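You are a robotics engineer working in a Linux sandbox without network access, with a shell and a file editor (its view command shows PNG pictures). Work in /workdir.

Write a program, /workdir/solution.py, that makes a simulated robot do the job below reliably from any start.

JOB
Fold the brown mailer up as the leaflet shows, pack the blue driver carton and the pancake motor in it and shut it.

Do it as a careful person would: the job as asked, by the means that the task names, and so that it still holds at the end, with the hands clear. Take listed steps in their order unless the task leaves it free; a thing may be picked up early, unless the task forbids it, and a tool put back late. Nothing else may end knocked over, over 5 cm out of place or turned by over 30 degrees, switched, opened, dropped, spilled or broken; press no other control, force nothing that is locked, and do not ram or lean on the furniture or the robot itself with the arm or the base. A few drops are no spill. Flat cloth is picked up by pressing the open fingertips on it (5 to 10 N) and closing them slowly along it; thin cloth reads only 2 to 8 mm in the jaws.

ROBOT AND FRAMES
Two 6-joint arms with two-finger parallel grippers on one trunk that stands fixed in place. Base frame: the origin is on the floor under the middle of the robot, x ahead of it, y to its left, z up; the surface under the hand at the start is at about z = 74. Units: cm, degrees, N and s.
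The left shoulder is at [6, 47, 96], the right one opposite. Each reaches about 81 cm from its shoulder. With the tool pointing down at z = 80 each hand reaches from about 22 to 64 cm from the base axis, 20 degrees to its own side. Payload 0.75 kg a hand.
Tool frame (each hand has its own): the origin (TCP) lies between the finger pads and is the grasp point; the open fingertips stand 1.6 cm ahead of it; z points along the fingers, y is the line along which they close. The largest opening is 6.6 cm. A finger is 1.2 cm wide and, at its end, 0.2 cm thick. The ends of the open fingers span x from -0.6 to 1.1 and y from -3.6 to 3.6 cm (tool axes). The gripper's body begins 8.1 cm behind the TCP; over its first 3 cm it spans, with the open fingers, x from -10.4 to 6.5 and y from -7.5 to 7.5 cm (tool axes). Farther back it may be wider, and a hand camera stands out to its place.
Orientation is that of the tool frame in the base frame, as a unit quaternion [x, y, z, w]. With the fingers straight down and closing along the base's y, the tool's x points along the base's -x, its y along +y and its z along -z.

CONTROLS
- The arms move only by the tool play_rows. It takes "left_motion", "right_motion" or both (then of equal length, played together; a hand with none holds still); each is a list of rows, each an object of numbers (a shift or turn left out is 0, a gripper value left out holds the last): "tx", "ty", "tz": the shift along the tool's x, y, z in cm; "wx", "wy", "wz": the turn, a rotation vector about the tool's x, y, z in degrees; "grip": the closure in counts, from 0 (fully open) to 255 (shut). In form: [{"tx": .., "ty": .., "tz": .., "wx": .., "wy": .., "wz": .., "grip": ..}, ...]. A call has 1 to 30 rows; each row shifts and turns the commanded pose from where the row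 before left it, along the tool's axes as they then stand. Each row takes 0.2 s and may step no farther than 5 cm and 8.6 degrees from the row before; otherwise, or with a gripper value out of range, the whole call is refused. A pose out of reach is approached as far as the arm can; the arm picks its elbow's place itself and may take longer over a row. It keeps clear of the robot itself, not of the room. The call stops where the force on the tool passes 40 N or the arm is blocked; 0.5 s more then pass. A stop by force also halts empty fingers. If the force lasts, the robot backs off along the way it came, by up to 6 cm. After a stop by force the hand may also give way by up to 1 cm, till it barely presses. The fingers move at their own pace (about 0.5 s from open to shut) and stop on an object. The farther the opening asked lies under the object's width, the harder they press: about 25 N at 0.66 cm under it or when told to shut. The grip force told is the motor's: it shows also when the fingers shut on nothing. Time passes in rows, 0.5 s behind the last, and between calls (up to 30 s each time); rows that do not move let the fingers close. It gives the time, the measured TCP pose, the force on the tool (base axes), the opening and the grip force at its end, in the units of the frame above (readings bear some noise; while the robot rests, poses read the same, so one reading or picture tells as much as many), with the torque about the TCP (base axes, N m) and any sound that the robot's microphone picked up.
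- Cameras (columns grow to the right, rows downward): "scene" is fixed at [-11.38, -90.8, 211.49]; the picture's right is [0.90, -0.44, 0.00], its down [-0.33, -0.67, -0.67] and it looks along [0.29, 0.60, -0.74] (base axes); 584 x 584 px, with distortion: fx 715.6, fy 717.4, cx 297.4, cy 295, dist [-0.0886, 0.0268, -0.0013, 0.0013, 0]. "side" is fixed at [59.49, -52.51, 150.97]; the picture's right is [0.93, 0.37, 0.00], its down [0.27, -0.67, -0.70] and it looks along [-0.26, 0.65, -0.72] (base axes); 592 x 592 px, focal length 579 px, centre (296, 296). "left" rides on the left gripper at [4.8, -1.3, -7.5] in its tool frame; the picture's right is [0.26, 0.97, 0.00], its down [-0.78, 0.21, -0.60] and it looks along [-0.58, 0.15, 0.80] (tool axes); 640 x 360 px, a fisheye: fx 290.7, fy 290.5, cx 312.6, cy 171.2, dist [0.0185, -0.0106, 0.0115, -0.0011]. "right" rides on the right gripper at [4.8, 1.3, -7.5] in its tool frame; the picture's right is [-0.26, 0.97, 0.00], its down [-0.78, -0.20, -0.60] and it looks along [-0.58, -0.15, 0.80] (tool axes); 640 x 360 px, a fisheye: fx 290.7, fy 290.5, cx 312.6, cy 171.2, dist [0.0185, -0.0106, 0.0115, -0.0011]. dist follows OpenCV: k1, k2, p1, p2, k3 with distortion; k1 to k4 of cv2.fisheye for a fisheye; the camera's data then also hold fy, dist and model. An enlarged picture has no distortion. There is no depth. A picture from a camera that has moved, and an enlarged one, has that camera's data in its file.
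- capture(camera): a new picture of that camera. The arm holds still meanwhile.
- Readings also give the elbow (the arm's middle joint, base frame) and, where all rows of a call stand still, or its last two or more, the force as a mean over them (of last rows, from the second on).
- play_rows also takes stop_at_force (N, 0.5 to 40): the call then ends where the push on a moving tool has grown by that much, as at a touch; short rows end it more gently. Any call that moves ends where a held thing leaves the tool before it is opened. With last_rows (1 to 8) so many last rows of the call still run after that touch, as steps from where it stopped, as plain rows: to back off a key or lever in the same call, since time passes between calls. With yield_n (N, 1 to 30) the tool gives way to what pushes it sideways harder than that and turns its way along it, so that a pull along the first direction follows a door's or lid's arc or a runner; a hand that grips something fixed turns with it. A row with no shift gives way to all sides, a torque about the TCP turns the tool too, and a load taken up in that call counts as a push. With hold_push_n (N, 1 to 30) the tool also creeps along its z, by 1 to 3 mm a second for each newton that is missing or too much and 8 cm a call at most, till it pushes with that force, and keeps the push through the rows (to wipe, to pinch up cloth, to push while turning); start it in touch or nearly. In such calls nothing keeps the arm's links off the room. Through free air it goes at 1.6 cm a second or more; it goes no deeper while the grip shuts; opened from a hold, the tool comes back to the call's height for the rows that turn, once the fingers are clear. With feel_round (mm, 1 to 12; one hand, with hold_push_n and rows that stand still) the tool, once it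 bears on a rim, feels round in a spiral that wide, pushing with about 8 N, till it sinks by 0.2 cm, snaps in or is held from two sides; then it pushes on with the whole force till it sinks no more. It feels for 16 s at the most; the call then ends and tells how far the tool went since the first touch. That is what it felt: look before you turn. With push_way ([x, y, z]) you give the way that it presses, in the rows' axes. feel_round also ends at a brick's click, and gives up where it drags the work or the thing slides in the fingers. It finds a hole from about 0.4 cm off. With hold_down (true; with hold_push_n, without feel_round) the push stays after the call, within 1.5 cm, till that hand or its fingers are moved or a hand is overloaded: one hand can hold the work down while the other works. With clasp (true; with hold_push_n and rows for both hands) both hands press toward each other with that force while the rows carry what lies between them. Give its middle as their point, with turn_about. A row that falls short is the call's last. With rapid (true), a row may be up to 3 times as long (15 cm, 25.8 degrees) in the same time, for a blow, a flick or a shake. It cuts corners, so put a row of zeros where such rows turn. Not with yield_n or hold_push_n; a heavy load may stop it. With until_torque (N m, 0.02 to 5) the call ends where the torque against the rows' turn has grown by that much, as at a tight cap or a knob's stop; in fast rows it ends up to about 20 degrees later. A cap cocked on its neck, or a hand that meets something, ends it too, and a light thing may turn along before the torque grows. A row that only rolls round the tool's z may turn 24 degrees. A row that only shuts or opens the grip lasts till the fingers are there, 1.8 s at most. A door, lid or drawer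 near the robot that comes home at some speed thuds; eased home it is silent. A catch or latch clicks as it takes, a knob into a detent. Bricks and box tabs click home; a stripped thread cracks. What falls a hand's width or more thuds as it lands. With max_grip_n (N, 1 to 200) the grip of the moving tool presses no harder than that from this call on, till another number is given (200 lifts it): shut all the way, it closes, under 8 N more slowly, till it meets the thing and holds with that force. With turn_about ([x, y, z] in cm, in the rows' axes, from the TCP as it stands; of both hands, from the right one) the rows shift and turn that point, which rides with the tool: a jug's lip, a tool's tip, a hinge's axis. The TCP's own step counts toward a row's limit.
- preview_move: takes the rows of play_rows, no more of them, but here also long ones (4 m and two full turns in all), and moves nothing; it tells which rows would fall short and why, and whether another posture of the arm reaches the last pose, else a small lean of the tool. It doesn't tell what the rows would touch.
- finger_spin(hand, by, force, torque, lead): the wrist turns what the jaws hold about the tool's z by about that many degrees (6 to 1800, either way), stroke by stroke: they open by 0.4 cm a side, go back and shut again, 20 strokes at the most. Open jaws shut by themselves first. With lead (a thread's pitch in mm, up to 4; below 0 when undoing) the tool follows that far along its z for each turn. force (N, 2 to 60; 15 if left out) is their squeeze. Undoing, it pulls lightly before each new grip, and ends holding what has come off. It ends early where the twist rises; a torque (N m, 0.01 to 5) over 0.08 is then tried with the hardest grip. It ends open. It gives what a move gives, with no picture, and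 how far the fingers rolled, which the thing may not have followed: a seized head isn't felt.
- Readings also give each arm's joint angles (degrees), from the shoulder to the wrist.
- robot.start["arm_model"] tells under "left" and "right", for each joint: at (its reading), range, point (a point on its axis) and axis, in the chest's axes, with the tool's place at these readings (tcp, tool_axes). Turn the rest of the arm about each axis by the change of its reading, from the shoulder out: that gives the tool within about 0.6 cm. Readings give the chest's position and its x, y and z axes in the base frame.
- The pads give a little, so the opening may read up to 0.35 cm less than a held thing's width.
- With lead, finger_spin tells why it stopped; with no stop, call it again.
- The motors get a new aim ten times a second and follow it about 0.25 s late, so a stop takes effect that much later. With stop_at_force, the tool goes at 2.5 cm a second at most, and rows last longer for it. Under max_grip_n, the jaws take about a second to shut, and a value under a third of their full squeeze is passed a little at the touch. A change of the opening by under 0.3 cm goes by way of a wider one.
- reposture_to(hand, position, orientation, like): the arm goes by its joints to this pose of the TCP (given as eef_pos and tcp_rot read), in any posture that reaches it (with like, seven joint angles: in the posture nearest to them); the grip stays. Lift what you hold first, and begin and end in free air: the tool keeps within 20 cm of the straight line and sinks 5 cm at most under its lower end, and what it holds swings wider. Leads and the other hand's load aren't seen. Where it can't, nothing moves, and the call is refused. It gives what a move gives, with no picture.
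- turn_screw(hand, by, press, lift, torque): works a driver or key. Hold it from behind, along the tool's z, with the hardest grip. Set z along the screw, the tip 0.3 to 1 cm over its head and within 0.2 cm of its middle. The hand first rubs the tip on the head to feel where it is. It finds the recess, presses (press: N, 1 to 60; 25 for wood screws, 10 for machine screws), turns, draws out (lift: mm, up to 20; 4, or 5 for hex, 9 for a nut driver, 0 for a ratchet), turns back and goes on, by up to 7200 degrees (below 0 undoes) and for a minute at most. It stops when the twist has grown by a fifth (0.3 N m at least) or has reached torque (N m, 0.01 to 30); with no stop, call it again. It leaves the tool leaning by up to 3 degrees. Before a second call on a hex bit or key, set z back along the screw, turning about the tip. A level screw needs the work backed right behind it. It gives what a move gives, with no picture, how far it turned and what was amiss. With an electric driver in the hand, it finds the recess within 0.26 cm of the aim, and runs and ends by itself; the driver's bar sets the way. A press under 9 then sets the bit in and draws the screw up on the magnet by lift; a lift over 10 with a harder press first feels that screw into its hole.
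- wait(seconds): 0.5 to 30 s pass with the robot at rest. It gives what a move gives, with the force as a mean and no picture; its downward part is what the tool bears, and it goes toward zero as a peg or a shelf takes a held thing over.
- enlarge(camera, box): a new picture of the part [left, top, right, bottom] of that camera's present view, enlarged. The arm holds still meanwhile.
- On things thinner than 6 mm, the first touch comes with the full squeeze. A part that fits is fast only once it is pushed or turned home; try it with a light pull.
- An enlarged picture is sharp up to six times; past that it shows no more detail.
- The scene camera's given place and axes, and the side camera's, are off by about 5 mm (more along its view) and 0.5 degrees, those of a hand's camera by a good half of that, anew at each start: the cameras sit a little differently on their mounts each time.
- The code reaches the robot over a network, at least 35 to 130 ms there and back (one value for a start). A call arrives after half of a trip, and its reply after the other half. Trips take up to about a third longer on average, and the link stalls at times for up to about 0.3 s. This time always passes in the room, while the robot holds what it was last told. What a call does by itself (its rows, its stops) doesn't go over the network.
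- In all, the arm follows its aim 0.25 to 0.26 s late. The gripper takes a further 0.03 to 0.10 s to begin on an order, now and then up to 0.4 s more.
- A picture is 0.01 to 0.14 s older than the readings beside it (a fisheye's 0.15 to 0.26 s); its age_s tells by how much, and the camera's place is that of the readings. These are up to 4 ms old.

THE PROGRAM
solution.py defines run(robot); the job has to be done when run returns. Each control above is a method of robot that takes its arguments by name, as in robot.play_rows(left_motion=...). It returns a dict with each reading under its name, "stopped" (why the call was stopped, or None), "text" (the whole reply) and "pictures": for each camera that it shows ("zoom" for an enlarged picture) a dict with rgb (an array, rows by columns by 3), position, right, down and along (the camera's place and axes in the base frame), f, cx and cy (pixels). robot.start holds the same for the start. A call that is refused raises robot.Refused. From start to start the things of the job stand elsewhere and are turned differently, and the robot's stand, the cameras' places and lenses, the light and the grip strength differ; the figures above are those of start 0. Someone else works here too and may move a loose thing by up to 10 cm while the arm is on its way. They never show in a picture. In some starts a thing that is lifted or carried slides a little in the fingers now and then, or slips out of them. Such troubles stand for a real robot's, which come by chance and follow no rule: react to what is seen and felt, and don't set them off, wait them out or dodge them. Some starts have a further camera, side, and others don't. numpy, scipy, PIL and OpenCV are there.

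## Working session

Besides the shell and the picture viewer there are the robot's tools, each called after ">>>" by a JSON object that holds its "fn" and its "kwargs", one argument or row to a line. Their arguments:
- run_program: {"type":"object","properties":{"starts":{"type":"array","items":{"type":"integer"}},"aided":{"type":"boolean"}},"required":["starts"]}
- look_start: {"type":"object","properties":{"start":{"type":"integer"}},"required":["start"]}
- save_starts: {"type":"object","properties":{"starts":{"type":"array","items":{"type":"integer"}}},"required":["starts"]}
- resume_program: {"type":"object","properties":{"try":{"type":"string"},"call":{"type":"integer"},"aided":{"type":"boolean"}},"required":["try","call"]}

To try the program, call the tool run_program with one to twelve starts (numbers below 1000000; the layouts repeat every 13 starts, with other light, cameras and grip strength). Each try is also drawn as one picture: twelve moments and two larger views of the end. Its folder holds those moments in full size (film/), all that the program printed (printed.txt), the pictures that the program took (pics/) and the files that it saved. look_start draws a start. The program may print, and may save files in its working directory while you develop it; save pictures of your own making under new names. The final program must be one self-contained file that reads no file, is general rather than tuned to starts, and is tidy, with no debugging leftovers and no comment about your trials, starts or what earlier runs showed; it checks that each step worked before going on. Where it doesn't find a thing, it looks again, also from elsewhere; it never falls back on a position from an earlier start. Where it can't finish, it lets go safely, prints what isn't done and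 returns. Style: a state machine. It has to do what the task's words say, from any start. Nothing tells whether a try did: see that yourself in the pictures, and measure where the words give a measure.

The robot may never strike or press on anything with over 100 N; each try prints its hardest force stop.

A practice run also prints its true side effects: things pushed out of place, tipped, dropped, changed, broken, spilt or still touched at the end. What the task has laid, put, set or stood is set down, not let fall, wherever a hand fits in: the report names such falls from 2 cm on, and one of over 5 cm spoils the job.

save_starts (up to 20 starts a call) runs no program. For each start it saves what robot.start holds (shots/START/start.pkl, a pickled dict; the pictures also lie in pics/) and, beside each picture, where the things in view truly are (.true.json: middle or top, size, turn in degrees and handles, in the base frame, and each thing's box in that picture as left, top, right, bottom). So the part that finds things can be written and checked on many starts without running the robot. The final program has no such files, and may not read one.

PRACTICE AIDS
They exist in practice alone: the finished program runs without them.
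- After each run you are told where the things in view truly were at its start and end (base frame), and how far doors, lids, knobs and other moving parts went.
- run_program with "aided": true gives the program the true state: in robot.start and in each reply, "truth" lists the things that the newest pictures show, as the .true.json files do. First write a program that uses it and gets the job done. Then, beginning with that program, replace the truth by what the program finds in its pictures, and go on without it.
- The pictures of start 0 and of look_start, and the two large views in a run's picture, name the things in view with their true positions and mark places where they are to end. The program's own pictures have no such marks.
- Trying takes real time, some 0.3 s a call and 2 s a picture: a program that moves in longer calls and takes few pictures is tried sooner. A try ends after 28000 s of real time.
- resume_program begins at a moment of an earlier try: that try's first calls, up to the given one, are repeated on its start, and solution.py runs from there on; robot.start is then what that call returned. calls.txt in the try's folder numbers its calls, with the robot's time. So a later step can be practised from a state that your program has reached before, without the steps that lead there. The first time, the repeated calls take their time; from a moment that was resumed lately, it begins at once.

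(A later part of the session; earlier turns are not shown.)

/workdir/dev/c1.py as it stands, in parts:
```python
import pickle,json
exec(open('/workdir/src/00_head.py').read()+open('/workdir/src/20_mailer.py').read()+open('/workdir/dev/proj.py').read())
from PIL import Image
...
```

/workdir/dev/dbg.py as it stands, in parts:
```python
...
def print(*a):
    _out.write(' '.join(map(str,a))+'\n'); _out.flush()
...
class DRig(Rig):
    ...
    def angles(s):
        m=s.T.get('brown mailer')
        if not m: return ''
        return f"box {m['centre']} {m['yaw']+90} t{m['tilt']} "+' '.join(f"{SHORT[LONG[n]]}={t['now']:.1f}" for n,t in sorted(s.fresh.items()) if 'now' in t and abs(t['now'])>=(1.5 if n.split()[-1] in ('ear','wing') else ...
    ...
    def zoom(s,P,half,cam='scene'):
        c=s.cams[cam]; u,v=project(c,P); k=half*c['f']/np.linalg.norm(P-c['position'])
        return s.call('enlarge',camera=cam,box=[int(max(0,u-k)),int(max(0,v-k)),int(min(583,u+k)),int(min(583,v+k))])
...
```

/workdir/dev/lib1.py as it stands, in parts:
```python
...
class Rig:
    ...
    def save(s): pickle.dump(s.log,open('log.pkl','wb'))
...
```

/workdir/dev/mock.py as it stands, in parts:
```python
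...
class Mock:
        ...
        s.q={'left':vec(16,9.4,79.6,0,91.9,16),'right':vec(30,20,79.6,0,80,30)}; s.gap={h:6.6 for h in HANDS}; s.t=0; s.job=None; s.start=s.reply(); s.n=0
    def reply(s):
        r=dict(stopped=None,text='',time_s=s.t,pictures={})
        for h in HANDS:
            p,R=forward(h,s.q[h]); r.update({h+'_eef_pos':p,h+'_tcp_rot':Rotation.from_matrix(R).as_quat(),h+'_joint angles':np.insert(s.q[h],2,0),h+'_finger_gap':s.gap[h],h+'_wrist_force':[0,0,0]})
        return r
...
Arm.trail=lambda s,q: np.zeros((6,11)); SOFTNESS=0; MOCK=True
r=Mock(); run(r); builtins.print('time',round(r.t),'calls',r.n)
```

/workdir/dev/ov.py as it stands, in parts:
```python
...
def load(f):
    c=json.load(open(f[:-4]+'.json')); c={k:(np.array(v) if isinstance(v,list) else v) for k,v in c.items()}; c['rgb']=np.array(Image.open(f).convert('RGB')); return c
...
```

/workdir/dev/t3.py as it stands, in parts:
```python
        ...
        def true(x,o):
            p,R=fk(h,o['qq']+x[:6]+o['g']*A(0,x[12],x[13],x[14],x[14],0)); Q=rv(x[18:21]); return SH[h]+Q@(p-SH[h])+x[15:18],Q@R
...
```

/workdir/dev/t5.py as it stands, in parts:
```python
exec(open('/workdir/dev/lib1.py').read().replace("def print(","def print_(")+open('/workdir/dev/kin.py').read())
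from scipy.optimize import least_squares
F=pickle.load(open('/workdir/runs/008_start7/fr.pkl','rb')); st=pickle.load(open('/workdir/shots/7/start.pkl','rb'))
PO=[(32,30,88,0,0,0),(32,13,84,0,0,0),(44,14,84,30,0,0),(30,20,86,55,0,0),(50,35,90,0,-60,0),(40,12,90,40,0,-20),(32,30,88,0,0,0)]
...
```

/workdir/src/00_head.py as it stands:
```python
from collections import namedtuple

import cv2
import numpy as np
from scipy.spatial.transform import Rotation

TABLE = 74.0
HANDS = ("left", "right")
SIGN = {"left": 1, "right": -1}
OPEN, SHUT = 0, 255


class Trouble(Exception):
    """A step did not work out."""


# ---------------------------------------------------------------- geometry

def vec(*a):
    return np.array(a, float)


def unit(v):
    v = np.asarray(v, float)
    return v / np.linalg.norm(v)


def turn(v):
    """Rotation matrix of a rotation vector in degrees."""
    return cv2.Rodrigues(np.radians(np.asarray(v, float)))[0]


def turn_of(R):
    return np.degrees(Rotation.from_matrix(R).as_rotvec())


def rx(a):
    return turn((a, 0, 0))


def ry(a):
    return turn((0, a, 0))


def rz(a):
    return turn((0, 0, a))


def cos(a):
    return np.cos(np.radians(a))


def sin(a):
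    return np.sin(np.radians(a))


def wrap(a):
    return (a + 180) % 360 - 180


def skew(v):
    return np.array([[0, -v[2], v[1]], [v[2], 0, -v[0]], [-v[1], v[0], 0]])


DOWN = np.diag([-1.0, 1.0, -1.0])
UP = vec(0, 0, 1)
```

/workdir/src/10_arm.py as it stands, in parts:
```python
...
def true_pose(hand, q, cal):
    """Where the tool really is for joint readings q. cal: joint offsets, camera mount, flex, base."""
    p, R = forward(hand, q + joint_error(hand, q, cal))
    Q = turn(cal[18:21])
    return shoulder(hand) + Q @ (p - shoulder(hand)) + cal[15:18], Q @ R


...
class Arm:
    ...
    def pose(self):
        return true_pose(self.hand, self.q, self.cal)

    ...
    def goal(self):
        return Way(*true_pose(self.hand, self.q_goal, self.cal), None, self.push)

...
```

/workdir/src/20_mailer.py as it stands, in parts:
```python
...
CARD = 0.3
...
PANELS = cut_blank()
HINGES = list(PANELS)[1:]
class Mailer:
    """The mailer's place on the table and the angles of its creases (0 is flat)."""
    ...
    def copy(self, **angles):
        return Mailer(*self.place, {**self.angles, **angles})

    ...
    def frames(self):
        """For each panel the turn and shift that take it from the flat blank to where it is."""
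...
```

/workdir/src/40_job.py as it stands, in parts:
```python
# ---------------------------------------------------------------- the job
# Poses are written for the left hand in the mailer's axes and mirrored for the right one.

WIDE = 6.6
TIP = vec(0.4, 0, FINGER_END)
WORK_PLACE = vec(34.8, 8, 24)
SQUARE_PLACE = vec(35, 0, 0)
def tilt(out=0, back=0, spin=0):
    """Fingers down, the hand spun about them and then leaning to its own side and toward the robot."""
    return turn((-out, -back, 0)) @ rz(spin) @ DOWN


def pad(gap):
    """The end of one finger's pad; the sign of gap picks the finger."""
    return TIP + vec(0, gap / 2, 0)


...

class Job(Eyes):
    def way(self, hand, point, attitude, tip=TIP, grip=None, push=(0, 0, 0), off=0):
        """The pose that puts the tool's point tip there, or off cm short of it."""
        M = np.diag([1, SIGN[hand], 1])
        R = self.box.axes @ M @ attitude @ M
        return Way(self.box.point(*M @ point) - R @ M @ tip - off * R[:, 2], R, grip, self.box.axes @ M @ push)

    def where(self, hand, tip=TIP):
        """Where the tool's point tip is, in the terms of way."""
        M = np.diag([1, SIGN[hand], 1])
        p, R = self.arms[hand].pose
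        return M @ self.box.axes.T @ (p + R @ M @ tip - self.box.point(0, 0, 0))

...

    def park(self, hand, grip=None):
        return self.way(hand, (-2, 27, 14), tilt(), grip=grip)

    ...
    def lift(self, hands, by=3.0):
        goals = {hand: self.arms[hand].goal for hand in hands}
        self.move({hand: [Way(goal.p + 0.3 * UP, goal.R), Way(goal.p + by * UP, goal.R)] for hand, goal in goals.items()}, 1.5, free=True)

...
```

View /workdir/pics/a.png

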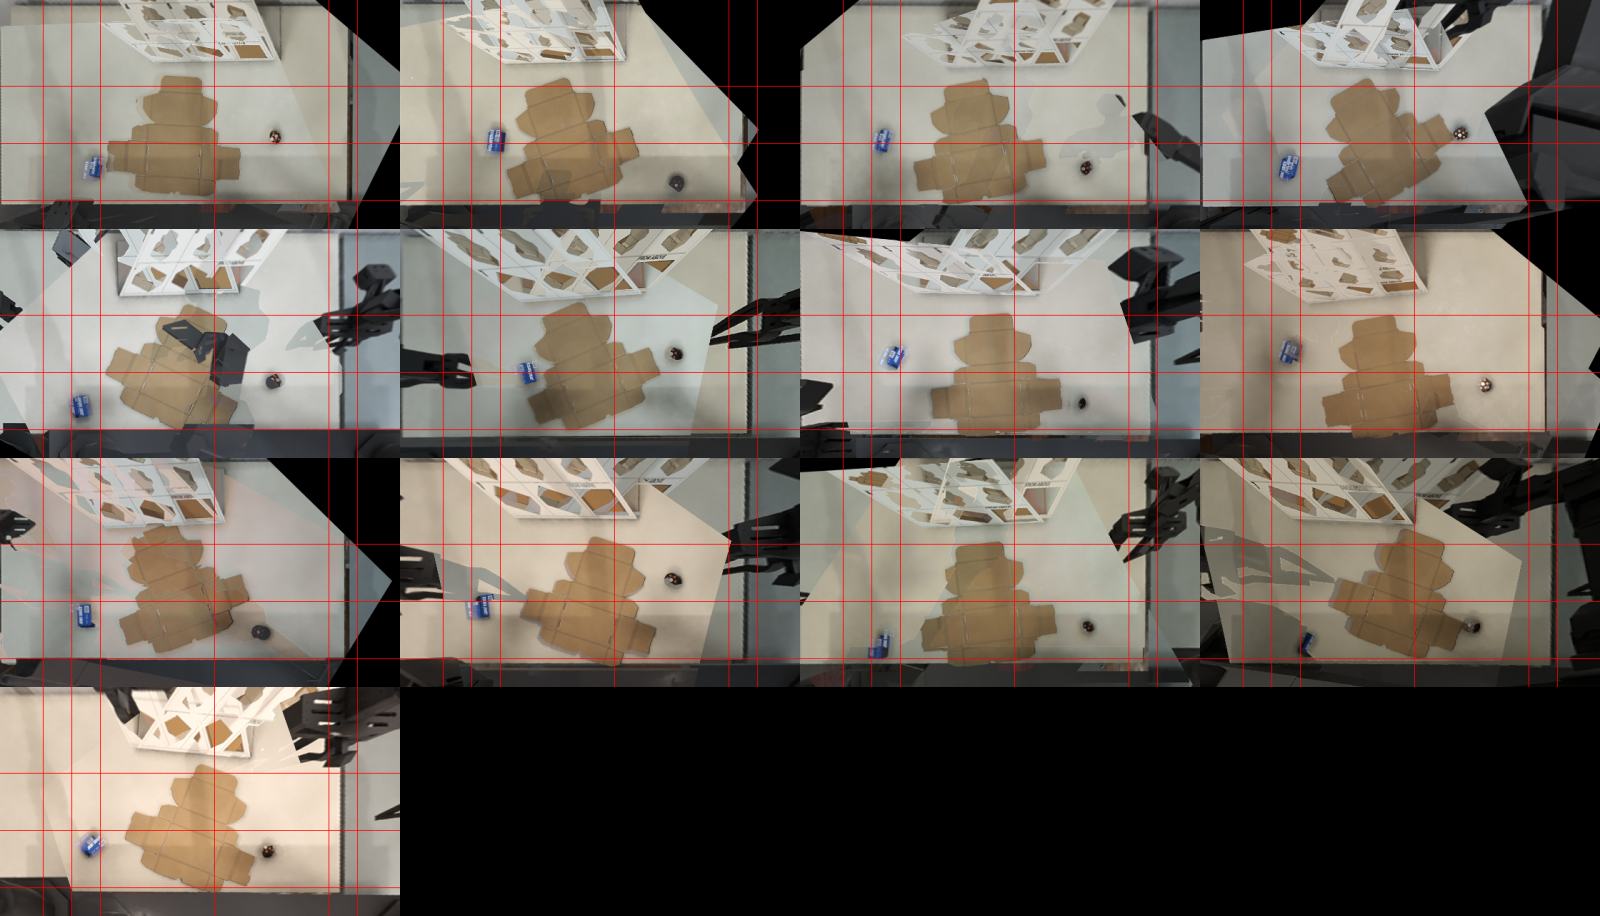

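```bash
cd /workdir && cat > src/30_sight.py <<'EOF'


# ---------------------------------------------------------------- seeing the mailer

def ramp(x, zero, one):
    return np.clip((x - zero) / (one - zero), 0, 1)


def grid(*ranges):
    return np.stack(np.meshgrid(*ranges, indexing="ij"), -1).reshape(-1, len(ranges))


def dot(a, b):
    return (a * b).sum(-1)


def units(v):
    return v / (np.linalg.norm(v, axis=-1, keepdims=True) + 1e-9)


class View:
    """A picture, its camera, and maps that tell card from table and from what is neither, such as the robot."""

    def __init__(self, shot):
        self.shot = shot
        self.told = vec(*shot["position"]), np.column_stack([shot["right"], shot["down"], shot["along"]])
        self.eye, self.axes = self.told
        self.rgb = cv2.GaussianBlur(shot["rgb"].astype(np.float32), (0, 0), 0.8)
        red, blue = self.rgb[..., 0], self.rgb[..., 2]
        warmth = (red - blue) / (red + blue + 20)
        spots = self.project(grid(np.arange(20, 62.0), np.arange(-42, 50.0), [TABLE]))
        level = self.read(blue, spots)
        self.white = max(40, np.percentile(level[level > 0], 90)) if (level > 0).sum() > 20 else 255
        self.warmth = warmth - (np.median(self.read(warmth, spots)[level >= self.white]) if (level >= self.white).any() else 0)
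        self.card = ramp(self.warmth, 0.065, 0.115) * ramp(red / self.white, 0.12, 0.2)
        self.table = (1 - ramp(self.warmth, 0.05, 0.1)) * ramp(blue / self.white, 0.35, 0.5)
        self.tone = blue / self.white

    def project(self, points):
        shot = self.shot
        x, y, z = np.moveaxis((points - self.eye) @ self.axes, -1, 0)
        if shot.get("model") == "fisheye":
            r = np.hypot(x, y) + 1e-9
            angle = np.minimum(np.arctan2(r, z), 1.4)
            scale = angle * np.polyval([*shot["dist"][::-1], 1], angle ** 2) / r
            x, y = x * scale, y * scale
        else:
            x, y = x / np.maximum(z, 0.01), y / np.maximum(z, 0.01)
            if "dist" in shot:
                k1, k2, p1, p2, k3 = shot["dist"]
                r2 = np.minimum(x * x + y * y, 1.5)
                g = np.polyval([k3, k2, k1, 1], r2)
                x, y = x * g + 2 * p1 * x * y + p2 * (r2 + 2 * x * x), y * g + p1 * (r2 + 2 * y * y) + 2 * p2 * x * y
        return np.stack([shot["f"] * x + shot["cx"], shot.get("fy", shot["f"]) * y + shot["cy"]], -1)

    @staticmethod
    def read(image, pixels):
        """The image's values at these pixels; 0 outside it."""
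        flat = np.clip(pixels, -9, 9999).astype(np.float32).reshape(-1, 2)
        rows = np.resize(flat, (len(flat) // 1000 + 1, 1000, 2))
        return cv2.remap(image, rows, None, cv2.INTER_LINEAR).ravel()[:len(flat)].reshape(pixels.shape[:-1])


class Cut:
    """The flat blank as a raster of panel numbers, with points along its edges and over its faces."""

    def __init__(self):
        self.raster = np.full((500, 500), -1, np.int16)
        for k, panel in enumerate(PANELS.values()):
            cv2.fillPoly(self.raster, [np.round((panel.outline[:, ::-1] * 10 + (249.5, 149.5)) * 16).astype(np.int32)], k, shift=4)
        names = list(PANELS)
        self.parent = np.array([names.index(panel.parent or "floor") for panel in PANELS.values()])
        self.moves = np.eye(len(names), dtype=bool)
        for k in range(1, len(names)):
            self.moves[:, k] |= self.moves[:, self.parent[k]]
        rows = []
        for k, panel in enumerate(PANELS.values()):
            corners = np.c_[panel.outline, np.zeros(len(panel.outline))]
            sense = np.sign(np.cross(corners, np.roll(corners, -1, 0))[:, 2].sum())
            for a, b in zip(corners, np.roll(corners, -1, 0)):
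                count = int(np.linalg.norm(b - a) / 0.9)
                for share in (np.arange(count) + 0.5) / max(1, count):
                    point, out = a + share * (b - a), sense * np.cross(unit(b - a), UP)
                    beside = self.panel_at(point + 0.14 * out)
                    crease = k > 0 and beside == self.parent[k] and abs(out @ panel.axis) < 0.1
                    if crease or beside < 0 or self.parent[beside] != k:
                        rows.append((k, crease, *point, *out))
        rows = np.array(rows, float)
        self.owner, self.crease, self.point, self.out = rows[:, 0].astype(int), rows[:, 1] > 0, rows[:, 2:5], rows[:, 5:8]
        face = grid(np.arange(-11.6, 29, 1.3), np.arange(-22.1, 23, 1.3), [0])
        self.face = face[np.all([self.panel_at(face + (du, dv, 0)) >= 0 for du, dv in grid((-0.4, 0.4), (-0.4, 0.4))], 0)]
        self.face_owner = self.panel_at(self.face)

    def panel_at(self, points):
        return self.raster[np.clip(points[..., 0] * 10 + 150, 0, 499).astype(int), np.clip(points[..., 1] * 10 + 250, 0, 499).astype(int)]


CUT = Cut()
Edges = namedtuple("Edges", "owner point along across free dark")


class Shape:
    """The mailer in one state, ready to be compared with pictures."""

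    def __init__(self, box):
        self.R, self.t = map(np.array, zip(*box.frames().values()))
        R, k = self.R[CUT.owner], CUT.owner
        self.point = np.einsum("nij,nj->ni", R, CUT.point) + self.t[k]
        self.out, self.normal, self.parent_normal = np.einsum("nij,nj->ni", R, CUT.out), R[:, :, 2], self.R[CUT.parent[k], :, 2]
        self.along = np.cross(self.normal, self.out)
        self.keep = ~CUT.crease | (dot(self.normal, self.parent_normal) < cos(30))
        self.face = np.einsum("nij,nj->ni", self.R[CUT.face_owner], CUT.face) + self.t[CUT.face_owner]

    def hits(self, eye, points):
        """For each panel and each line of sight, how many cm before the point it goes through the panel; NaN if it doesn't."""
        start, rays = np.einsum("kji,kj->ki", self.R, eye - self.t)[:, None], (points - eye) @ self.R
        share = -start[..., 2] / (rays[..., 2] + 1e-9)
        hit = (CUT.panel_at(start + share[..., None] * rays) == np.arange(len(self.R))[:, None]) & (share > 0)
        return np.where(hit, (1 - share) * np.linalg.norm(points - eye, axis=1), np.nan)

    def edges(self, eye):
        """The edges that an eye sees. free: against the table. dark: the cut face shows."""
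        k, crease = CUT.owner[self.keep], CUT.crease[self.keep]
        point, along, out, normal, other = (a[self.keep] for a in (self.point, self.along, self.out, self.normal, self.parent_normal))
        ray = units(point - eye)
        across = units(np.cross(ray, along))
        across *= np.sign(dot(across, out) + 1e-9)[:, None]
        beyond, here = np.split(self.hits(eye, np.vstack([point + 0.3 * across, point])), 2, axis=1)
        rows = np.arange(len(k))
        here[k, rows] = beyond[k, rows] = np.nan
        fold = crease & ~np.isnan(beyond[CUT.parent[k], rows])
        here[CUT.parent[k[crease]], rows[crease]] = beyond[CUT.parent[k[crease]], rows[crease]] = np.nan
        seen = ~((beyond > 0.1) | (here > 0.1)).any(0) & (np.abs(dot(ray, along)) < 0.95)
        corner = -np.sign(dot(normal, ray))[:, None] * (normal + other) / np.maximum(0.6, 1 + dot(normal, other))[:, None]
        swell = np.where(fold, dot(corner, across), np.where(crease, 1, np.abs(dot(normal, across))))
        free, dark = ~fold & np.isnan(beyond).all(0), ~crease & (dot(out, ray) < -0.35)
        return Edges(*(a[seen] for a in (k, point + CARD / 2 * swell[:, None] * across, along, across, free, dark)))


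def match(view, edges, reach):
    """How far off each edge the picture shows one (cm), how clearly (0 to 1), whether it could show, and the cm per pixel."""
    at, across, along = (view.project(edges.point + 0.1 * way) for way in (0, edges.across, edges.along))
    across, along = 10 * (across - at), 10 * (along - at)
    pixel = 1 / np.maximum(1, np.linalg.norm(across, axis=1))
    step = np.maximum(0.7 * np.median(pixel), reach / 14) if len(pixel) else 1
    count, probe = int(reach / step) + 1, int(np.ceil(0.5 / step))
    offsets = step * np.arange(-count - probe, count + probe + 1)
    line = at[:, None] + offsets[:, None] * across[:, None]
    tone = sum(view.read(view.tone, line + share * along[:, None]) for share in (-0.22, 0, 0.22)) / 3
    card, table = view.read(view.card, line), view.read(view.table, line)

    def shifted(values, by):
        return values[:, probe + by:len(offsets) - probe + by]

    rise = shifted(tone, 1) - shifted(tone, -1)
    within = np.maximum(shifted(card, -probe), shifted(card, -(probe + 1) // 2))
    contrast = np.where((edges.free | edges.dark)[:, None], rise, np.abs(rise)) / (shifted(tone, 1) + shifted(tone, -1) + 0.2)
    valid = within * np.where(edges.free[:, None], np.maximum(shifted(table, probe), 0.4 * shifted(card, probe)), shifted(card, probe))
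    offsets = offsets[probe:-probe]
    clear = np.maximum(0, contrast) * valid
    clear *= np.pad((clear[:, 1:-1] >= clear[:, :-2]) & (clear[:, 1:-1] >= clear[:, 2:]), ((0, 0), (1, 1)))
    clear = np.tanh(clear / 0.07) * np.exp(-(offsets / reach) ** 2)
    best, rows = np.clip(clear.argmax(1), 1, len(offsets) - 2), np.arange(len(at))
    a, b, c = (np.abs(rise[rows, best + i]) for i in (-1, 0, 1))
    offset = offsets[best] + step * np.clip((a - c) / np.minimum(2 * (a - 2 * b + c), -1e-6), -1, 1)
    known = np.minimum(*(np.minimum(1, card + table)[:, count + probe + i] for i in (-probe, probe)))
    return offset, clear[rows, best], known, pixel


def merit(views, box, reach=0.45):
    """How well a state of the mailer explains the pictures."""
    shape, total = Shape(box), 0
    for view in views:
        edges = shape.edges(view.eye)
        _, clear, known, _ = match(view, edges, reach)
        total += ((clear - 0.35 * known) * np.where(edges.free, 1.5, 1)).sum() - view.read(view.table, view.project(shape.face)).sum()
    return total


def locate(views, box, span, swivel):
    """Slide and turn the mailer over the table till its outline fits, from coarse to fine."""
    box = box.copy()
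    while span > 0.3:
        step = span / 6
        trials = grid(*[np.linspace(-span, span, 13)] * 2, np.linspace(-swivel, swivel, 2 * int(np.ceil(swivel / step / 3)) + 1))
        turns, centre, shape = Rotation.from_euler("z", trials[:, 2], degrees=True).as_matrix(), box.point(0, 0, 0), Shape(box)
        votes = -0.02 * np.abs(trials / (step, step, 3 * step)).sum(1)
        for view in views:
            edges = shape.edges(view.eye)
            point, across = (a[edges.free][::1 + (step > 1)] for a in (edges.point, edges.across))
            sides = np.vstack([point - max(step, 0.4) * across, point + max(step, 0.4) * across]) - centre
            pixels = view.project(sides @ turns.transpose(0, 2, 1) + (centre + trials * (1, 1, 0))[:, None])
            inside, outside = np.split(view.read(view.card - view.table, pixels), 2, axis=1)
            votes += (inside - outside).sum(1)
        box.place += trials[votes.argmax()]
        span, swivel = 2 * step, min(swivel, 7 * step)
    return box


def settle(equations, doubt, reaches):
    """Robust least squares on edge offsets. equations(x, reach) gives slopes, offsets, their spreads and weights."""
    x = np.zeros(len(doubt))
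    for reach in reaches:
        slopes, offset, spread, clear = equations(x, reach)
        spread, step = np.hypot(spread, reach / 6), np.zeros(len(x))
        for _ in range(4):
            weight = clear * (clear > 0.25) / spread ** 2 / (1 + ((offset - slopes @ step) / spread) ** 2 / 2)
            information = slopes.T @ (slopes * weight[:, None]) + np.diag(doubt ** -2.0)
            step = np.linalg.solve(information, slopes.T @ (weight * offset) - x / doubt ** 2)
        x = x + step
    return x, np.linalg.inv(information)


def refine(views, box, doubt):
    """Fit the mailer's place and creases to the edges. doubt: degrees for each crease."""
    def state(x):
        return Mailer(*box.place + x[:3], {name: box.angles[name] + d for name, d in zip(HINGES, x[3:])})

    def equations(x, reach):
        shape, parts = Shape(state(x)), []
        axes = np.array([R @ panel.axis for R, panel in zip(shape.R, PANELS.values())])
        pivots = np.array([R @ panel.pivot for R, panel in zip(shape.R, PANELS.values())]) + shape.t
        axes[0] = UP
        for i, view in enumerate(views):
            edges = shape.edges(view.eye)
            offset, clear, _, pixel = match(view, edges, reach)
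            turning = np.radians(dot(np.cross(axes[:, None], edges.point - pivots[:, None]), edges.across)) * CUT.moves[:, edges.owner]
            slip = np.zeros((len(offset), 2 * len(views)))
            slip[:, 2 * i:2 * i + 2] = edges.across @ view.axes[:, :2]
            parts.append((np.c_[edges.across[:, :2], turning.T, slip], offset - slip @ x[3 + len(HINGES):],
                          np.hypot(0.04, 0.5 * pixel) * np.where(edges.free, 1, 2), clear))
        return map(np.concatenate, zip(*parts))

    x, _ = settle(equations, np.r_[0.5, 0.5, 2, [doubt[name] for name in HINGES], np.full(2 * len(views), 0.015)], (0.8, 0.6, 0.45, 0.35))
    return state(x)


def aim(view, box):
    """Correct a camera's pose by the flat blank, which lies at box. Gives the covariance of that pose."""
    seen = locate([view], box, 7, 9)
    Q = rz(box.place[2] - seen.place[2])
    to_blank = view.eye - box.point(0, 0, 0)
    moved = box.point(0, 0, 0) + Q @ (view.eye - seen.point(0, 0, 0))
    swing = np.degrees(np.cross(unit(moved - box.point(0, 0, 0)), unit(to_blank)))
    eye, axes, shape = view.eye, turn(swing) @ Q @ view.axes, Shape(box)

    def equations(x, reach):
        view.eye, view.axes = eye + x[:3], turn(x[3:]) @ axes
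        edges = shape.edges(view.eye)
        offset, clear, _, pixel = match(view, edges, reach)
        slopes = -np.c_[edges.across, np.radians(np.cross(edges.point - view.eye, edges.across))]
        return slopes, offset, np.hypot(0.03, 0.5 * pixel), clear * edges.free

    x, covariance = settle(equations, vec(1.5, 1.5, 1.5, 4, 4, 4), (2, 1.5, 1, 0.7, 0.5, 0.35, 0.35))
    view.eye, view.axes = eye + x[:3], turn(x[3:]) @ axes
    return covariance
EOF
cat > dev/v.py <<'EOF'
import pickle,json,time,glob,sys
for f in ('00_head','10_arm','20_mailer','30_sight'): exec(compile(open(f'/workdir/src/{f}.py').read(),f,'exec'))
from PIL import Image
np.set_printoptions(precision=2,suppress=True,linewidth=200)
def overlay(view,box,S=1,reach=.45,im=None):
    im=cv2.resize(view.shot['rgb'],None,fx=S,fy=S,interpolation=cv2.INTER_CUBIC) if im is None else im
    e=Shape(box).edges(view.eye); o,c,k,_=match(view,e,reach)
    a,b=view.project(e.point-.3*e.along),view.project(e.point+.3*e.along)
    for i in range(len(a)):
        col=(255,0,0) if c[i]<.25 and k[i]>.5 else (255,0,255) if c[i]<.25 else (0,255,0) if e.free[i] else (0,200,255)
        if max(abs(a[i]).max(),abs(b[i]).max())<3000: cv2.line(im,*[tuple((((q+.5)*S-.5)*16).astype(int)) for q in (a[i],b[i])],col,1,cv2.LINE_AA,4)
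    return im
def montage(ims,C,path='/workdir/pics/a.png',w=None):
    if w: ims=[cv2.resize(i,None,fx=w/max(i.shape),fy=w/max(i.shape),interpolation=cv2.INTER_AREA) for i in ims]
    H,W=max(i.shape[0] for i in ims),max(i.shape[1] for i in ims); out=np.zeros((H*((len(ims)-1)//C+1),W*C,3),np.uint8)
    for n,i in enumerate(ims): out[n//C*H:n//C*H+i.shape[0],n%C*W:n%C*W+i.shape[1]]=i
    Image.fromarray(out).save(path)
EOF
cat > dev/c2.py <<'EOF'
exec(open('/workdir/dev/v.py').read())
print(len(CUT.owner),CUT.crease.sum(),len(CUT.face))
ims=[]
for i in range(13):
    s=pickle.load(open(f'/workdir/shots/{i}/start.pkl','rb')); T=[t for t in json.load(open(f'/workdir/shots/{i}/pics/000_scene.true.json'))if 1] 
    T=T if isinstance(T[0],dict) else json.load(open(f'/workdir/shots/{i}/pics/000_scene.true.json'))['things']
    m=[t for t in T if t['name']=='brown mailer'][0]; true=vec(*m['centre'][:2],m['yaw']+90)
    V=[View(s['pictures'][c]) for c in ('scene','left','right')]; t0=time.time()
    b=locate(V,Mailer(35,8,0),15,60); t1=time.time(); b1=locate(V[:1],b,5,10); b2=refine(V[:1],b1,dict.fromkeys(HINGES,.01)); t2=time.time()
    covs=[aim(v,b2) for v in V]; t3=time.time(); mer=[merit([v],b2) for v in V]
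    print(i,true,b.place-true,b2.place-true,'%.1f %.1f %.1f %.3f'%(t1-t0,t2-t1,t3-t2,time.time()-t3),np.round(mer),[(v.eye-v.told[0]).round(1).tolist()+turn_of(v.axes@v.told[1].T).round(1).tolist() for v in V[1:]])
    if i in (0,4,12): ims+=[overlay(v,b2) for v in V[::2]]
montage(ims,2)
EOF
python3 dev/c2.py
```

```text
413 199 722
0 [34.3 14.3 -3. ] [-0.04 -2.04 -0.89] [ 0.07 -1.86 -1.29] 1.6 0.4 1.1 0.013 [76. 42. 78.] [[0.6, -1.4, 0.5, -2.5, 1.7, -6.1], [-0.2, -1.1, -0.2, -0.4, -2.6, -2.3]]
1 [33.3 13.9 19. ] [-0.15  0.58 -0.11] [-0.25  0.7   0.04] 1.5 0.4 1.1 0.011 [139.  62.  51.] [[0.2, 1.0, 0.5, -1.4, 3.1, 0.6], [0.0, 0.7, -0.1, 2.6, 0.7, -1.5]]
2 [33.1 12.7 11. ] [-0.79 -0.9  -0.72] [-0.82 -0.99 -0.61] 1.4 0.4 1.1 0.017 [17. 63. 66.] [[-0.4, -1.1, 0.2, -0.3, 0.1, 3.3], [-0.8, -0.7, 0.5, 0.0, -0.1, -1.4]]
3 [34.7  8.8 30. ] [-0.16  0.68 -0.56] [-0.2   0.42 -0.48] 1.5 0.4 1.1 0.014 [137.  42.  70.] [[0.9, 0.7, -0.0, 1.6, 3.8, 1.3], [0.4, 0.3, 0.5, -1.5, 1.8, -1.4]]
4 [ 34.3  14.2 -25. ] [0.05 1.02 0.  ] [-0.07  1.03  0.26] 1.3 0.4 1.1 0.016 [54. 40. 63.] [[0.3, 1.3, 0.3, -3.9, 1.9, 1.5], [-0.7, 2.4, -1.2, -3.1, -5.3, -2.0]]
5 [35.7  7.8 23. ] [-0.89 -0.17 -0.22] [-0.97 -0.63 -0.13] 1.5 0.4 1.4 0.019 [154.  77.  58.] [[-1.4, -0.8, 0.2, -0.7, -2.1, 0.3], [-0.2, -1.5, 0.6, -1.2, 2.4, -1.2]]
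6 [31.   6.8  4. ] [-0.26 -1.39 -0.11] [-0.3  -1.16  0.24] 1.6 0.5 1.4 0.013 [123.  57.  73.] [[-0.3, -1.4, 0.4, -1.5, 0.4, 3.1], [-0.7, -1.5, 1.4, 4.0, 3.3, -1.4]]
7 [30.1  9.2 10. ] [ 0.09 -0.55  0.83] [ 0.16 -0.55  0.55] 1.5 0.4 1.1 0.011 [120.  30.  71.] [[0.4, -0.7, 0.2, 2.2, 0.8, 0.6], [0.0, 0.3, -0.2, -1.5, -2.0, -0.1]]
8 [36.7 10.2 20. ] [0.8  0.86 0.  ] [0.77 0.93 0.15] 1.4 0.4 1.3 0.012 [159.  35.  65.] [[1.2, 1.2, -0.3, 0.6, 0.4, -0.8], [0.4, 1.4, -0.4, 1.6, -2.0, -1.6]]
9 [ 32.9   8.7 -17. ] [-0.4   0.23 -0.22] [-0.42  0.3  -0.61] 1.5 0.4 1.1 0.019 [138.  46.  77.] [[-0.1, 1.0, 0.5, -3.9, 4.0, 1.4], [-0.3, 0.0, 0.9, 3.4, 3.4, -0.6]]
10 [31.   8.4  7. ] [-0.17  0.8  -0.61] [-0.15  0.43 -0.29] 1.4 0.4 1.2 0.011 [132.  42.  70.] [[-0.5, 1.1, 0.4, -3.7, 0.2, -2.6], [0.2, 0.3, 0.3, -1.2, 0.5, 0.3]]
11 [ 35.2   6.6 -20. ] [-0.57 -1.84 -0.56] [-0.76 -1.65 -0.08] 1.3 0.4 1.3 0.011 [140.  35.  72.] [[-0.5, -1.6, 0.6, 2.5, 0.0, -2.3], [-0.3, -1.1, -1.1, -6.4, -4.5, 0.5]]
12 [ 34.    8.1 -21. ] [-0.39  1.1   0.17] [-0.37  1.08  0.68] 1.5 0.4 1.2 0.020 [111.  42.  68.] [[-1.3, 0.7, 0.7, 0.6, -1.6, -0.1], [-0.3, 0.9, -0.2, 2.9, 1.3, 2.1]]
```

View /workdir/pics/a.png

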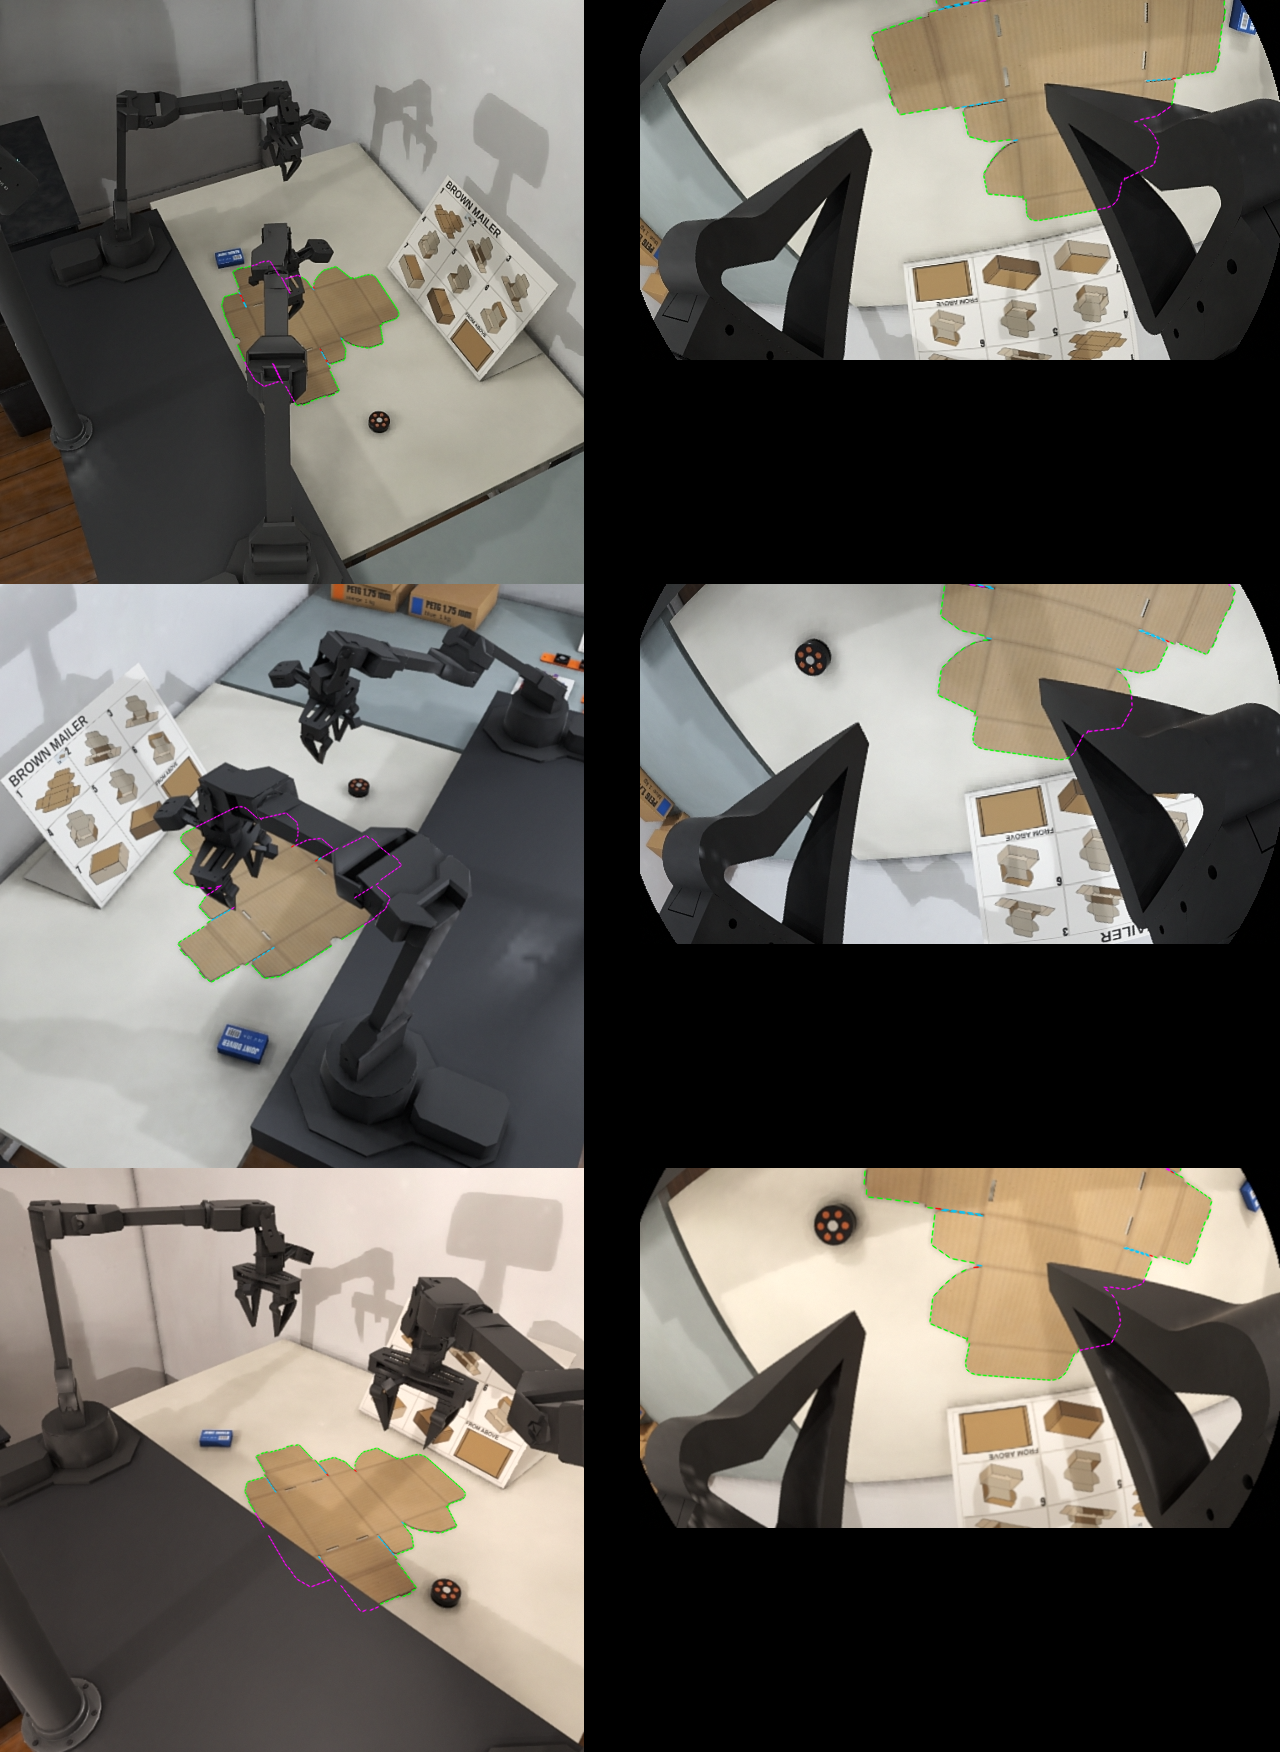

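```bash
cd /workdir && python3 - <<'EOF'
import re
s=open('src/00_head.py').read()
s=s.replace("from scipy.spatial","from scipy.optimize import least_squares\nfrom scipy.spatial"); open('src/00_head.py','w').write(s)
s=open('src/40_job.py').read()
a=s.index('    def way(self'); b=s.index('    def park(self')
base=s[a:b]; s=s[:a]+s[b:]
a=s.index('WIDE = 6.6'); b=s.index('class Job')
head=s[a:b]; s=s[:a]+'\n'+s[b:]
s=s.replace("# Poses are written for the left hand in the mailer's axes and mirrored for the right one.\n",'')
open('src/40_job.py','w').write(s)
open('src/35_eyes.py','w').write('''

# ---------------------------------------------------------------- hands and eyes
# Poses are written for the left hand in the mailer's axes and mirrored for the right one.

'''+head.replace('WORK_PLACE =','EYE, SIGHT = vec(4.8, -1.3, -7.5), unit((-0.36, 0.09, 0.93))\nWORK_PLACE =')+'''Sighting = namedtuple("Sighting", "hand q mount view")


def camera_pose(sighting, cal):
    """Where a hand's camera really was."""
    p, R = true_pose(sighting.hand, sighting.q, cal)
    return p + R @ (sighting.mount[0] + cal[6:9]), R @ turn(cal[9:12]) @ sighting.mount[1]


def fit_arms(sightings, box, start):
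    """Both arms' calibrations, and the correction of the blank's place, from pictures of the flat blank."""
    doubt = np.r_[np.tile(np.repeat((3, 3, 0.3, 0.3, 0.2, 0.4, 0.5), 3), 2), 3, 3, 3]
    play = np.diag(np.repeat((0.04, 0.08), 3) ** 2)
    whiten = [np.linalg.cholesky(np.linalg.inv(4 * aim(s.view, box) + play)).T for s in sightings]
    centre = box.point(0, 0, 0)

    def misses(x):
        Q, parts = rz(x[44]), [x / doubt]
        for s, W in zip(sightings, whiten):
            eye, axes = camera_pose(s, x[21 * HANDS.index(s.hand):][:21])
            miss = W @ np.r_[eye - centre - vec(*x[42:44], 0) - Q @ (s.view.eye - centre), turn_of(axes @ (Q @ s.view.axes).T)]
            parts.append(miss / (1 + miss @ miss / 40) ** 0.25)
        return np.concatenate(parts)

    fit = least_squares(misses, np.r_[start, 0, 0, 0], x_scale=doubt, ftol=1e-3, max_nfev=12)
    return fit.x[:21], fit.x[21:42], fit.x[42:], np.linalg.norm(fit.fun[45:].reshape(-1, 6), axis=1)


class Eyes(Rig):
    def __init__(self, robot):
        super().__init__(robot)
        self.box = Mailer(35, 8, 0)
        self.scene = View(robot.start["pictures"]["scene"]) if "scene" in robot.start["pictures"] else None
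        self.scene_fix = np.zeros(3), np.eye(3)

'''+base+'''    def sighting(self, hand):
        view, arm = View(self.call("capture", camera=hand)["pictures"][hand]), self.arms[hand]
        p, R = arm.tcp
        sighting = Sighting(hand, arm.q, (R.T @ (view.eye - p), R.T @ view.axes), view)
        view.eye, view.axes = camera_pose(sighting, arm.cal)
        return sighting

    def overview(self, centre, size):
        """The scene camera's enlarged picture of what lies within size of centre."""
        if self.scene is None:
            self.scene = View(self.call("capture", camera="scene")["pictures"]["scene"])
        height, width = self.scene.rgb.shape[:2]
        half = min(size * self.scene.shot["f"] / np.linalg.norm(centre - self.scene.eye), width / 2 - 1, height / 2 - 1)
        x, y = np.clip(self.scene.project(centre), half, (width - 1 - half, height - 1 - half))
        view = View(self.call("enlarge", camera="scene", box=[int(x - half), int(y - half), int(x + half), int(y + half)])["pictures"]["zoom"])
        view.eye, view.axes = view.eye + self.scene_fix[0], self.scene_fix[1] @ view.axes
        return view

    def facing(self, hand, target, distance, attitude):
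        return self.way(hand, target, attitude, EYE + distance * SIGHT, OPEN)

    def calibrate(self):
        """Find the blank, and learn from pictures of it where the hands and the cameras really are."""
        poses = ((0, 2, 42, 10, 10, -90), (4, 8, 28, 35, 0, -60), (0, 11, 26, 58, -10, -75), (0, 15, 25, 55, 5, 0), (0, 17, 25, 42, 0, 60),
                 (0, 19, 25, 22, 8, 90), (-1, 16, 27, 5, 5, 140), (10, 14, 27, 10, 26, 20), (6, 15, 25, 0, 0, 0), (4, 13, 27, 25, -22, -30),
                 (8, 9, 24, 25, 15, -60), (2, 4, 34, 12, 0, -90))
        sightings, blank = [], None
        for u, v, distance, *lean in poses:
            self.move({hand: self.facing(hand, vec(u, v, 0), distance, tilt(*lean)) for hand in HANDS}, 4, free=True, swing=True, rest=1)
            sightings += [self.sighting(hand) for hand in HANDS]
            if blank is None:
                blank = locate([self.scene] + [s.view for s in sightings], self.box, 18, 60)
                self.box.place[:2] = np.clip(blank.place[:2], (32, 0), (36, 14))
        left, right, fix, misses = fit_arms(sightings, blank, np.zeros(42))
        self.arms["left"].cal, self.arms["right"].cal = left, right
        self.box = Mailer(*blank.place + fix)
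        self.sightings = sightings  #D
        print("cal", blank.place, fix, misses, "\\n", left, "\\n", right)  #D
        view = self.overview(self.box.point(6, 0, 0), 30)
        aim(view, self.box, vec(0.6, 0.6, 0.6, 0.7, 0.7, 0.7))
        self.scene_fix = view.eye - view.told[0], view.axes @ view.told[1].T
''')
s=open('src/30_sight.py').read()
s=s.replace("def aim(view, box):","def aim(view, box, doubt=vec(1.5, 1.5, 1.5, 4, 4, 4)):").replace("settle(equations, vec(1.5, 1.5, 1.5, 4, 4, 4),","settle(equations, doubt,")
s=s.replace("trials = grid(*[np.linspace(-span, span, 13)] * 2,","trials = grid(*[np.linspace(-span, span, 2 * count + 1)] * 2,").replace("        step = span / 6\n","        count = int(np.clip(span / 1.5, 4, 8))\n        step = span / count\n").replace("span, swivel = 2 * step, min(swivel, 7 * step)","span, swivel = 1.5 * step, min(swivel, 6 * step)").replace("while span > 0.3:","while span > 0.5:")
open('src/30_sight.py','w').write(s)
EOF
cat > dev/pre.py <<'EOF'

import pickle, time, builtins
np.set_printoptions(precision=2,suppress=True,linewidth=220)
_out=open('out.txt','w')
def print(*a):
    _out.write(' '.join(map(str,a))+'\n'); _out.flush()
MOCK=False
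EOF
cat > dev/dbg.py <<'EOF'

LONG={'front wall':'front','back wall':'back','lid':'lid','tuck flap':'tuck'}
for s_ in HANDS:
    for a_,b_ in (('front ear','front ear'),('back ear','back ear'),('outer wall','outer'),('wall top','top'),('inner wall','inner'),('lid wing','wing')): LONG[s_+' '+a_]=s_+' '+b_
SHORT={n:(n[0].upper()+''.join(w[0] for w in n.split()[1:]) if n not in('lid','tuck') else n) for n in HINGES}
class Dev(Job):
    def __init__(s,robot):
        s.T={}; s.n=0; s.A={}; s.moving=set(); robot.job=s
        Job.__init__(s,robot); s.note(robot.start)
    def note(s,r):
        s.fresh={t['name'].replace('brown mailer ',''):t for t in r.get('truth',[])}; s.T.update(s.fresh); s.t=r.get('time_s',getattr(s,'t',0))
        s.A.update({LONG[n]:t['now'] for n,t in s.fresh.items() if 'now' in t})
    def call(s,name,**k):
        r=Job.call(s,name,**k); s.n+=1; s.note(r)
        if r['stopped']: print('STOP',s.n,r['stopped'][:150])
        for l in r['text'].split('\n'):
            if 'sound' in l or 'click' in l or 'thud' in l or 'short' in l or 'heard' in l: print('   NOTE',s.n,l[:200])
        return r
    def move(s,*a,**k):
        s.swinging=k.get('swing',False); return Job.move(s,*a,**k)
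    def show(s,tag,hs=HANDS):
        print(f'[{s.n} {s.t:.0f}s] {tag}',*[f'| {h[0]} e={s.arms[h].pose[0]-s.arms[h].goal[0]} F={s.arms[h].force.round().astype(int)}' for h in hs])
    def true_box(s):
        m=s.T['brown mailer']; return Mailer(*m['centre'][:2],m['yaw']+90,s.A)
EOF
cat > dev/b.sh <<'EOF'
#!/bin/bash
cd /workdir; cat src/00_head.py dev/pre.py src/10_arm.py src/20_mailer.py src/3*.py src/4*.py dev/dbg.py "$@" > solution.py
EOF
cat > dev/r.py <<'EOF'

def run(robot):
    j=Dev(robot)
    if MOCK:
        j.sighting=lambda h:Sighting(h,0,0,0); globals()['locate']=lambda *a:Mailer(*MPLACE); globals()['fit_arms']=lambda *a:sys.exit()
    t0=time.time(); j.calibrate(); j.show(f'calibrated {time.time()-t0:.0f} {j.box.place} true {j.true_box().place} scene {j.scene_fix[0]} {turn_of(j.scene_fix[1])}')
    data=dict(s=[(s.hand,s.q,s.mount,s.view.shot) for s in j.sightings],touch=[],true=j.true_box().place)
    r=j.call('enlarge',camera='left',box=[170,0,470,300]); z=r['pictures']['zoom']; print({k:(v.shape if k=='rgb' else v) for k,v in z.items()})
    for u,v,att in ((0,14,tilt(5)),(0,14,tilt(45)),(0,14,tilt(25,8,90)),(0,14,tilt(45,5,-80))):
        j.move({h:j.way(h,(u,v,7),att,grip=SHUT) for h in HANDS},4,free=True,swing=True)
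        j.move({h:j.way(h,(u,v,1.2),att) for h in HANDS},2,free=True)
        j.move({h:[j.way(h,(u,v,.3),att),j.way(h,(u,v,.3),att,push=-8*UP)] for h in HANDS},.4,rest=2)
        for h in HANDS:
            low=min(j.where(h,vec(a,b,1.6))[2] for a in (-.12,.9) for b in (-.15,.15)); print('touch',h,round(low-.3,2),j.where(h),j.arms[h].force); data['touch'].append((h,j.arms[h].q))
        j.lift(HANDS,6)
    pickle.dump(data,open('cal.pkl','wb'))
EOF
sed -i "s/def reply(s):/def reply(s):/; s/r=Mock(); run(r)/MPLACE=eval(os.environ.get('P','34,8,0'))\nr=Mock(); run(r)/" dev/mock.py
dev/b.sh dev/r.py; for p in 31,6,0 36,14,0; do P=$p python3 dev/mock.py -v | grep -v '^\['; done
```

```text
1 calibrate:745 [ 45 -19 118   0  67 -45] [ 62   5  92  -4  70 -27] 
2 calibrate:745 [ 16   3 136  52  44 -83] [ 37  11 124  53  35 -65] 
3 calibrate:745 [  -6   31  133   65   65 -138] [  17   32  130   86   58 -134] 
4 calibrate:745 [ -7  12 154  79  57 -79] [ 26  14 150 110  48 -77] 
5 calibrate:745 [  7  -1 141  58  52  25] [ 31   5 132  67  38  38] 
6 calibrate:745 [ 30  -9 136  25  37 102] [ 48   4 120  15  35 127] 
7 calibrate:745 [ 38   1 119   9  50 -85] [ 52  15 100   4  54 -68] 
8 calibrate:745 [  42    5  111    0   56 -178] [  54   21   89   -1   63 -166] l limit6 -2.7
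9 calibrate:745 [ 55   0 129 -29  33  64] [ 65  17 106 -27  42  69] 
10 calibrate:745 [ 56   0 132 -34  29 104] [ 66  17 108 -32  39 108] 
11 calibrate:745 [ 44  12 106   0  62  44] [54 28 81  0 71 54] 
12 calibrate:745 [ 15  18 104  31  76 -27] [ 30  26  91  34  73 -13] 
13 calibrate:745 [ 33   4 136  43  18 -66] [ 50  15 118  15  18 -23] 
14 calibrate:745 [ 38  -1 112  11  62 -56] [ 51  14  92   8  65 -42] 
1 calibrate:745 [ 45 -19 118   0  67 -45] [ 62   5  92  -4  70 -27] 
2 calibrate:745 [ -1   7 129  45  54 -92] [ 42  23 104  45  37 -51] 
3 calibrate:745 [ -19   35  120   52   73 -133] [  27   37  115   89   55 -122] 
4 calibrate:745 [-24  17 142  59  64 -73] [ 37  21 134 113  41 -67] 
5 calibrate:745 [-10   5 132  48  62  19] [ 39  17 115  61  36  51] 
6 calibrate:745 [ 10  -7 134  29  45  80] [ 51  18 100  11  40 134] 
7 calibrate:745 [ 22   0 121  11  52 138] [ 54  31  73   3  64 -65] 
8 calibrate:745 [ 28   3 114   3  56 167] [  56   39   58   -1   76 -164] 
9 calibrate:745 [ 38  -5 135 -18  27  92] [ 64  32  80 -22  52  57] 
10 calibrate:745 [ 38  -5 138 -22  21  77] [ 66  31  84 -26  47 101] 
11 calibrate:745 [ 31  10 110   0  60  31] [56 50 43  0 88 56] r reach 2.3
12 calibrate:745 [  4  23  97  26  83 -35] [36 41 65 34 80 -2] 
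13 calibrate:745 [ 15   5 135  49  27 -87] [ 52  28  97   7  26 -13] 
14 calibrate:745 [ 23  -2 113  12  65 -72] [ 53  31  64   7  75 -38] 
```

```bash
cd /workdir && sed -i 's/(-1, 16, 27, 5, 5, 140)/(2, 20, 27, 3, 5, 95)/; s/(32, 0), (36, 14))/(33, 0), (35, 8))/' src/35_eyes.py && dev/b.sh dev/r.py; for p in 31,6,0 36,14,0; do P=$p python3 dev/mock.py | grep -v '^\['; done
```

```text
(no output)
```

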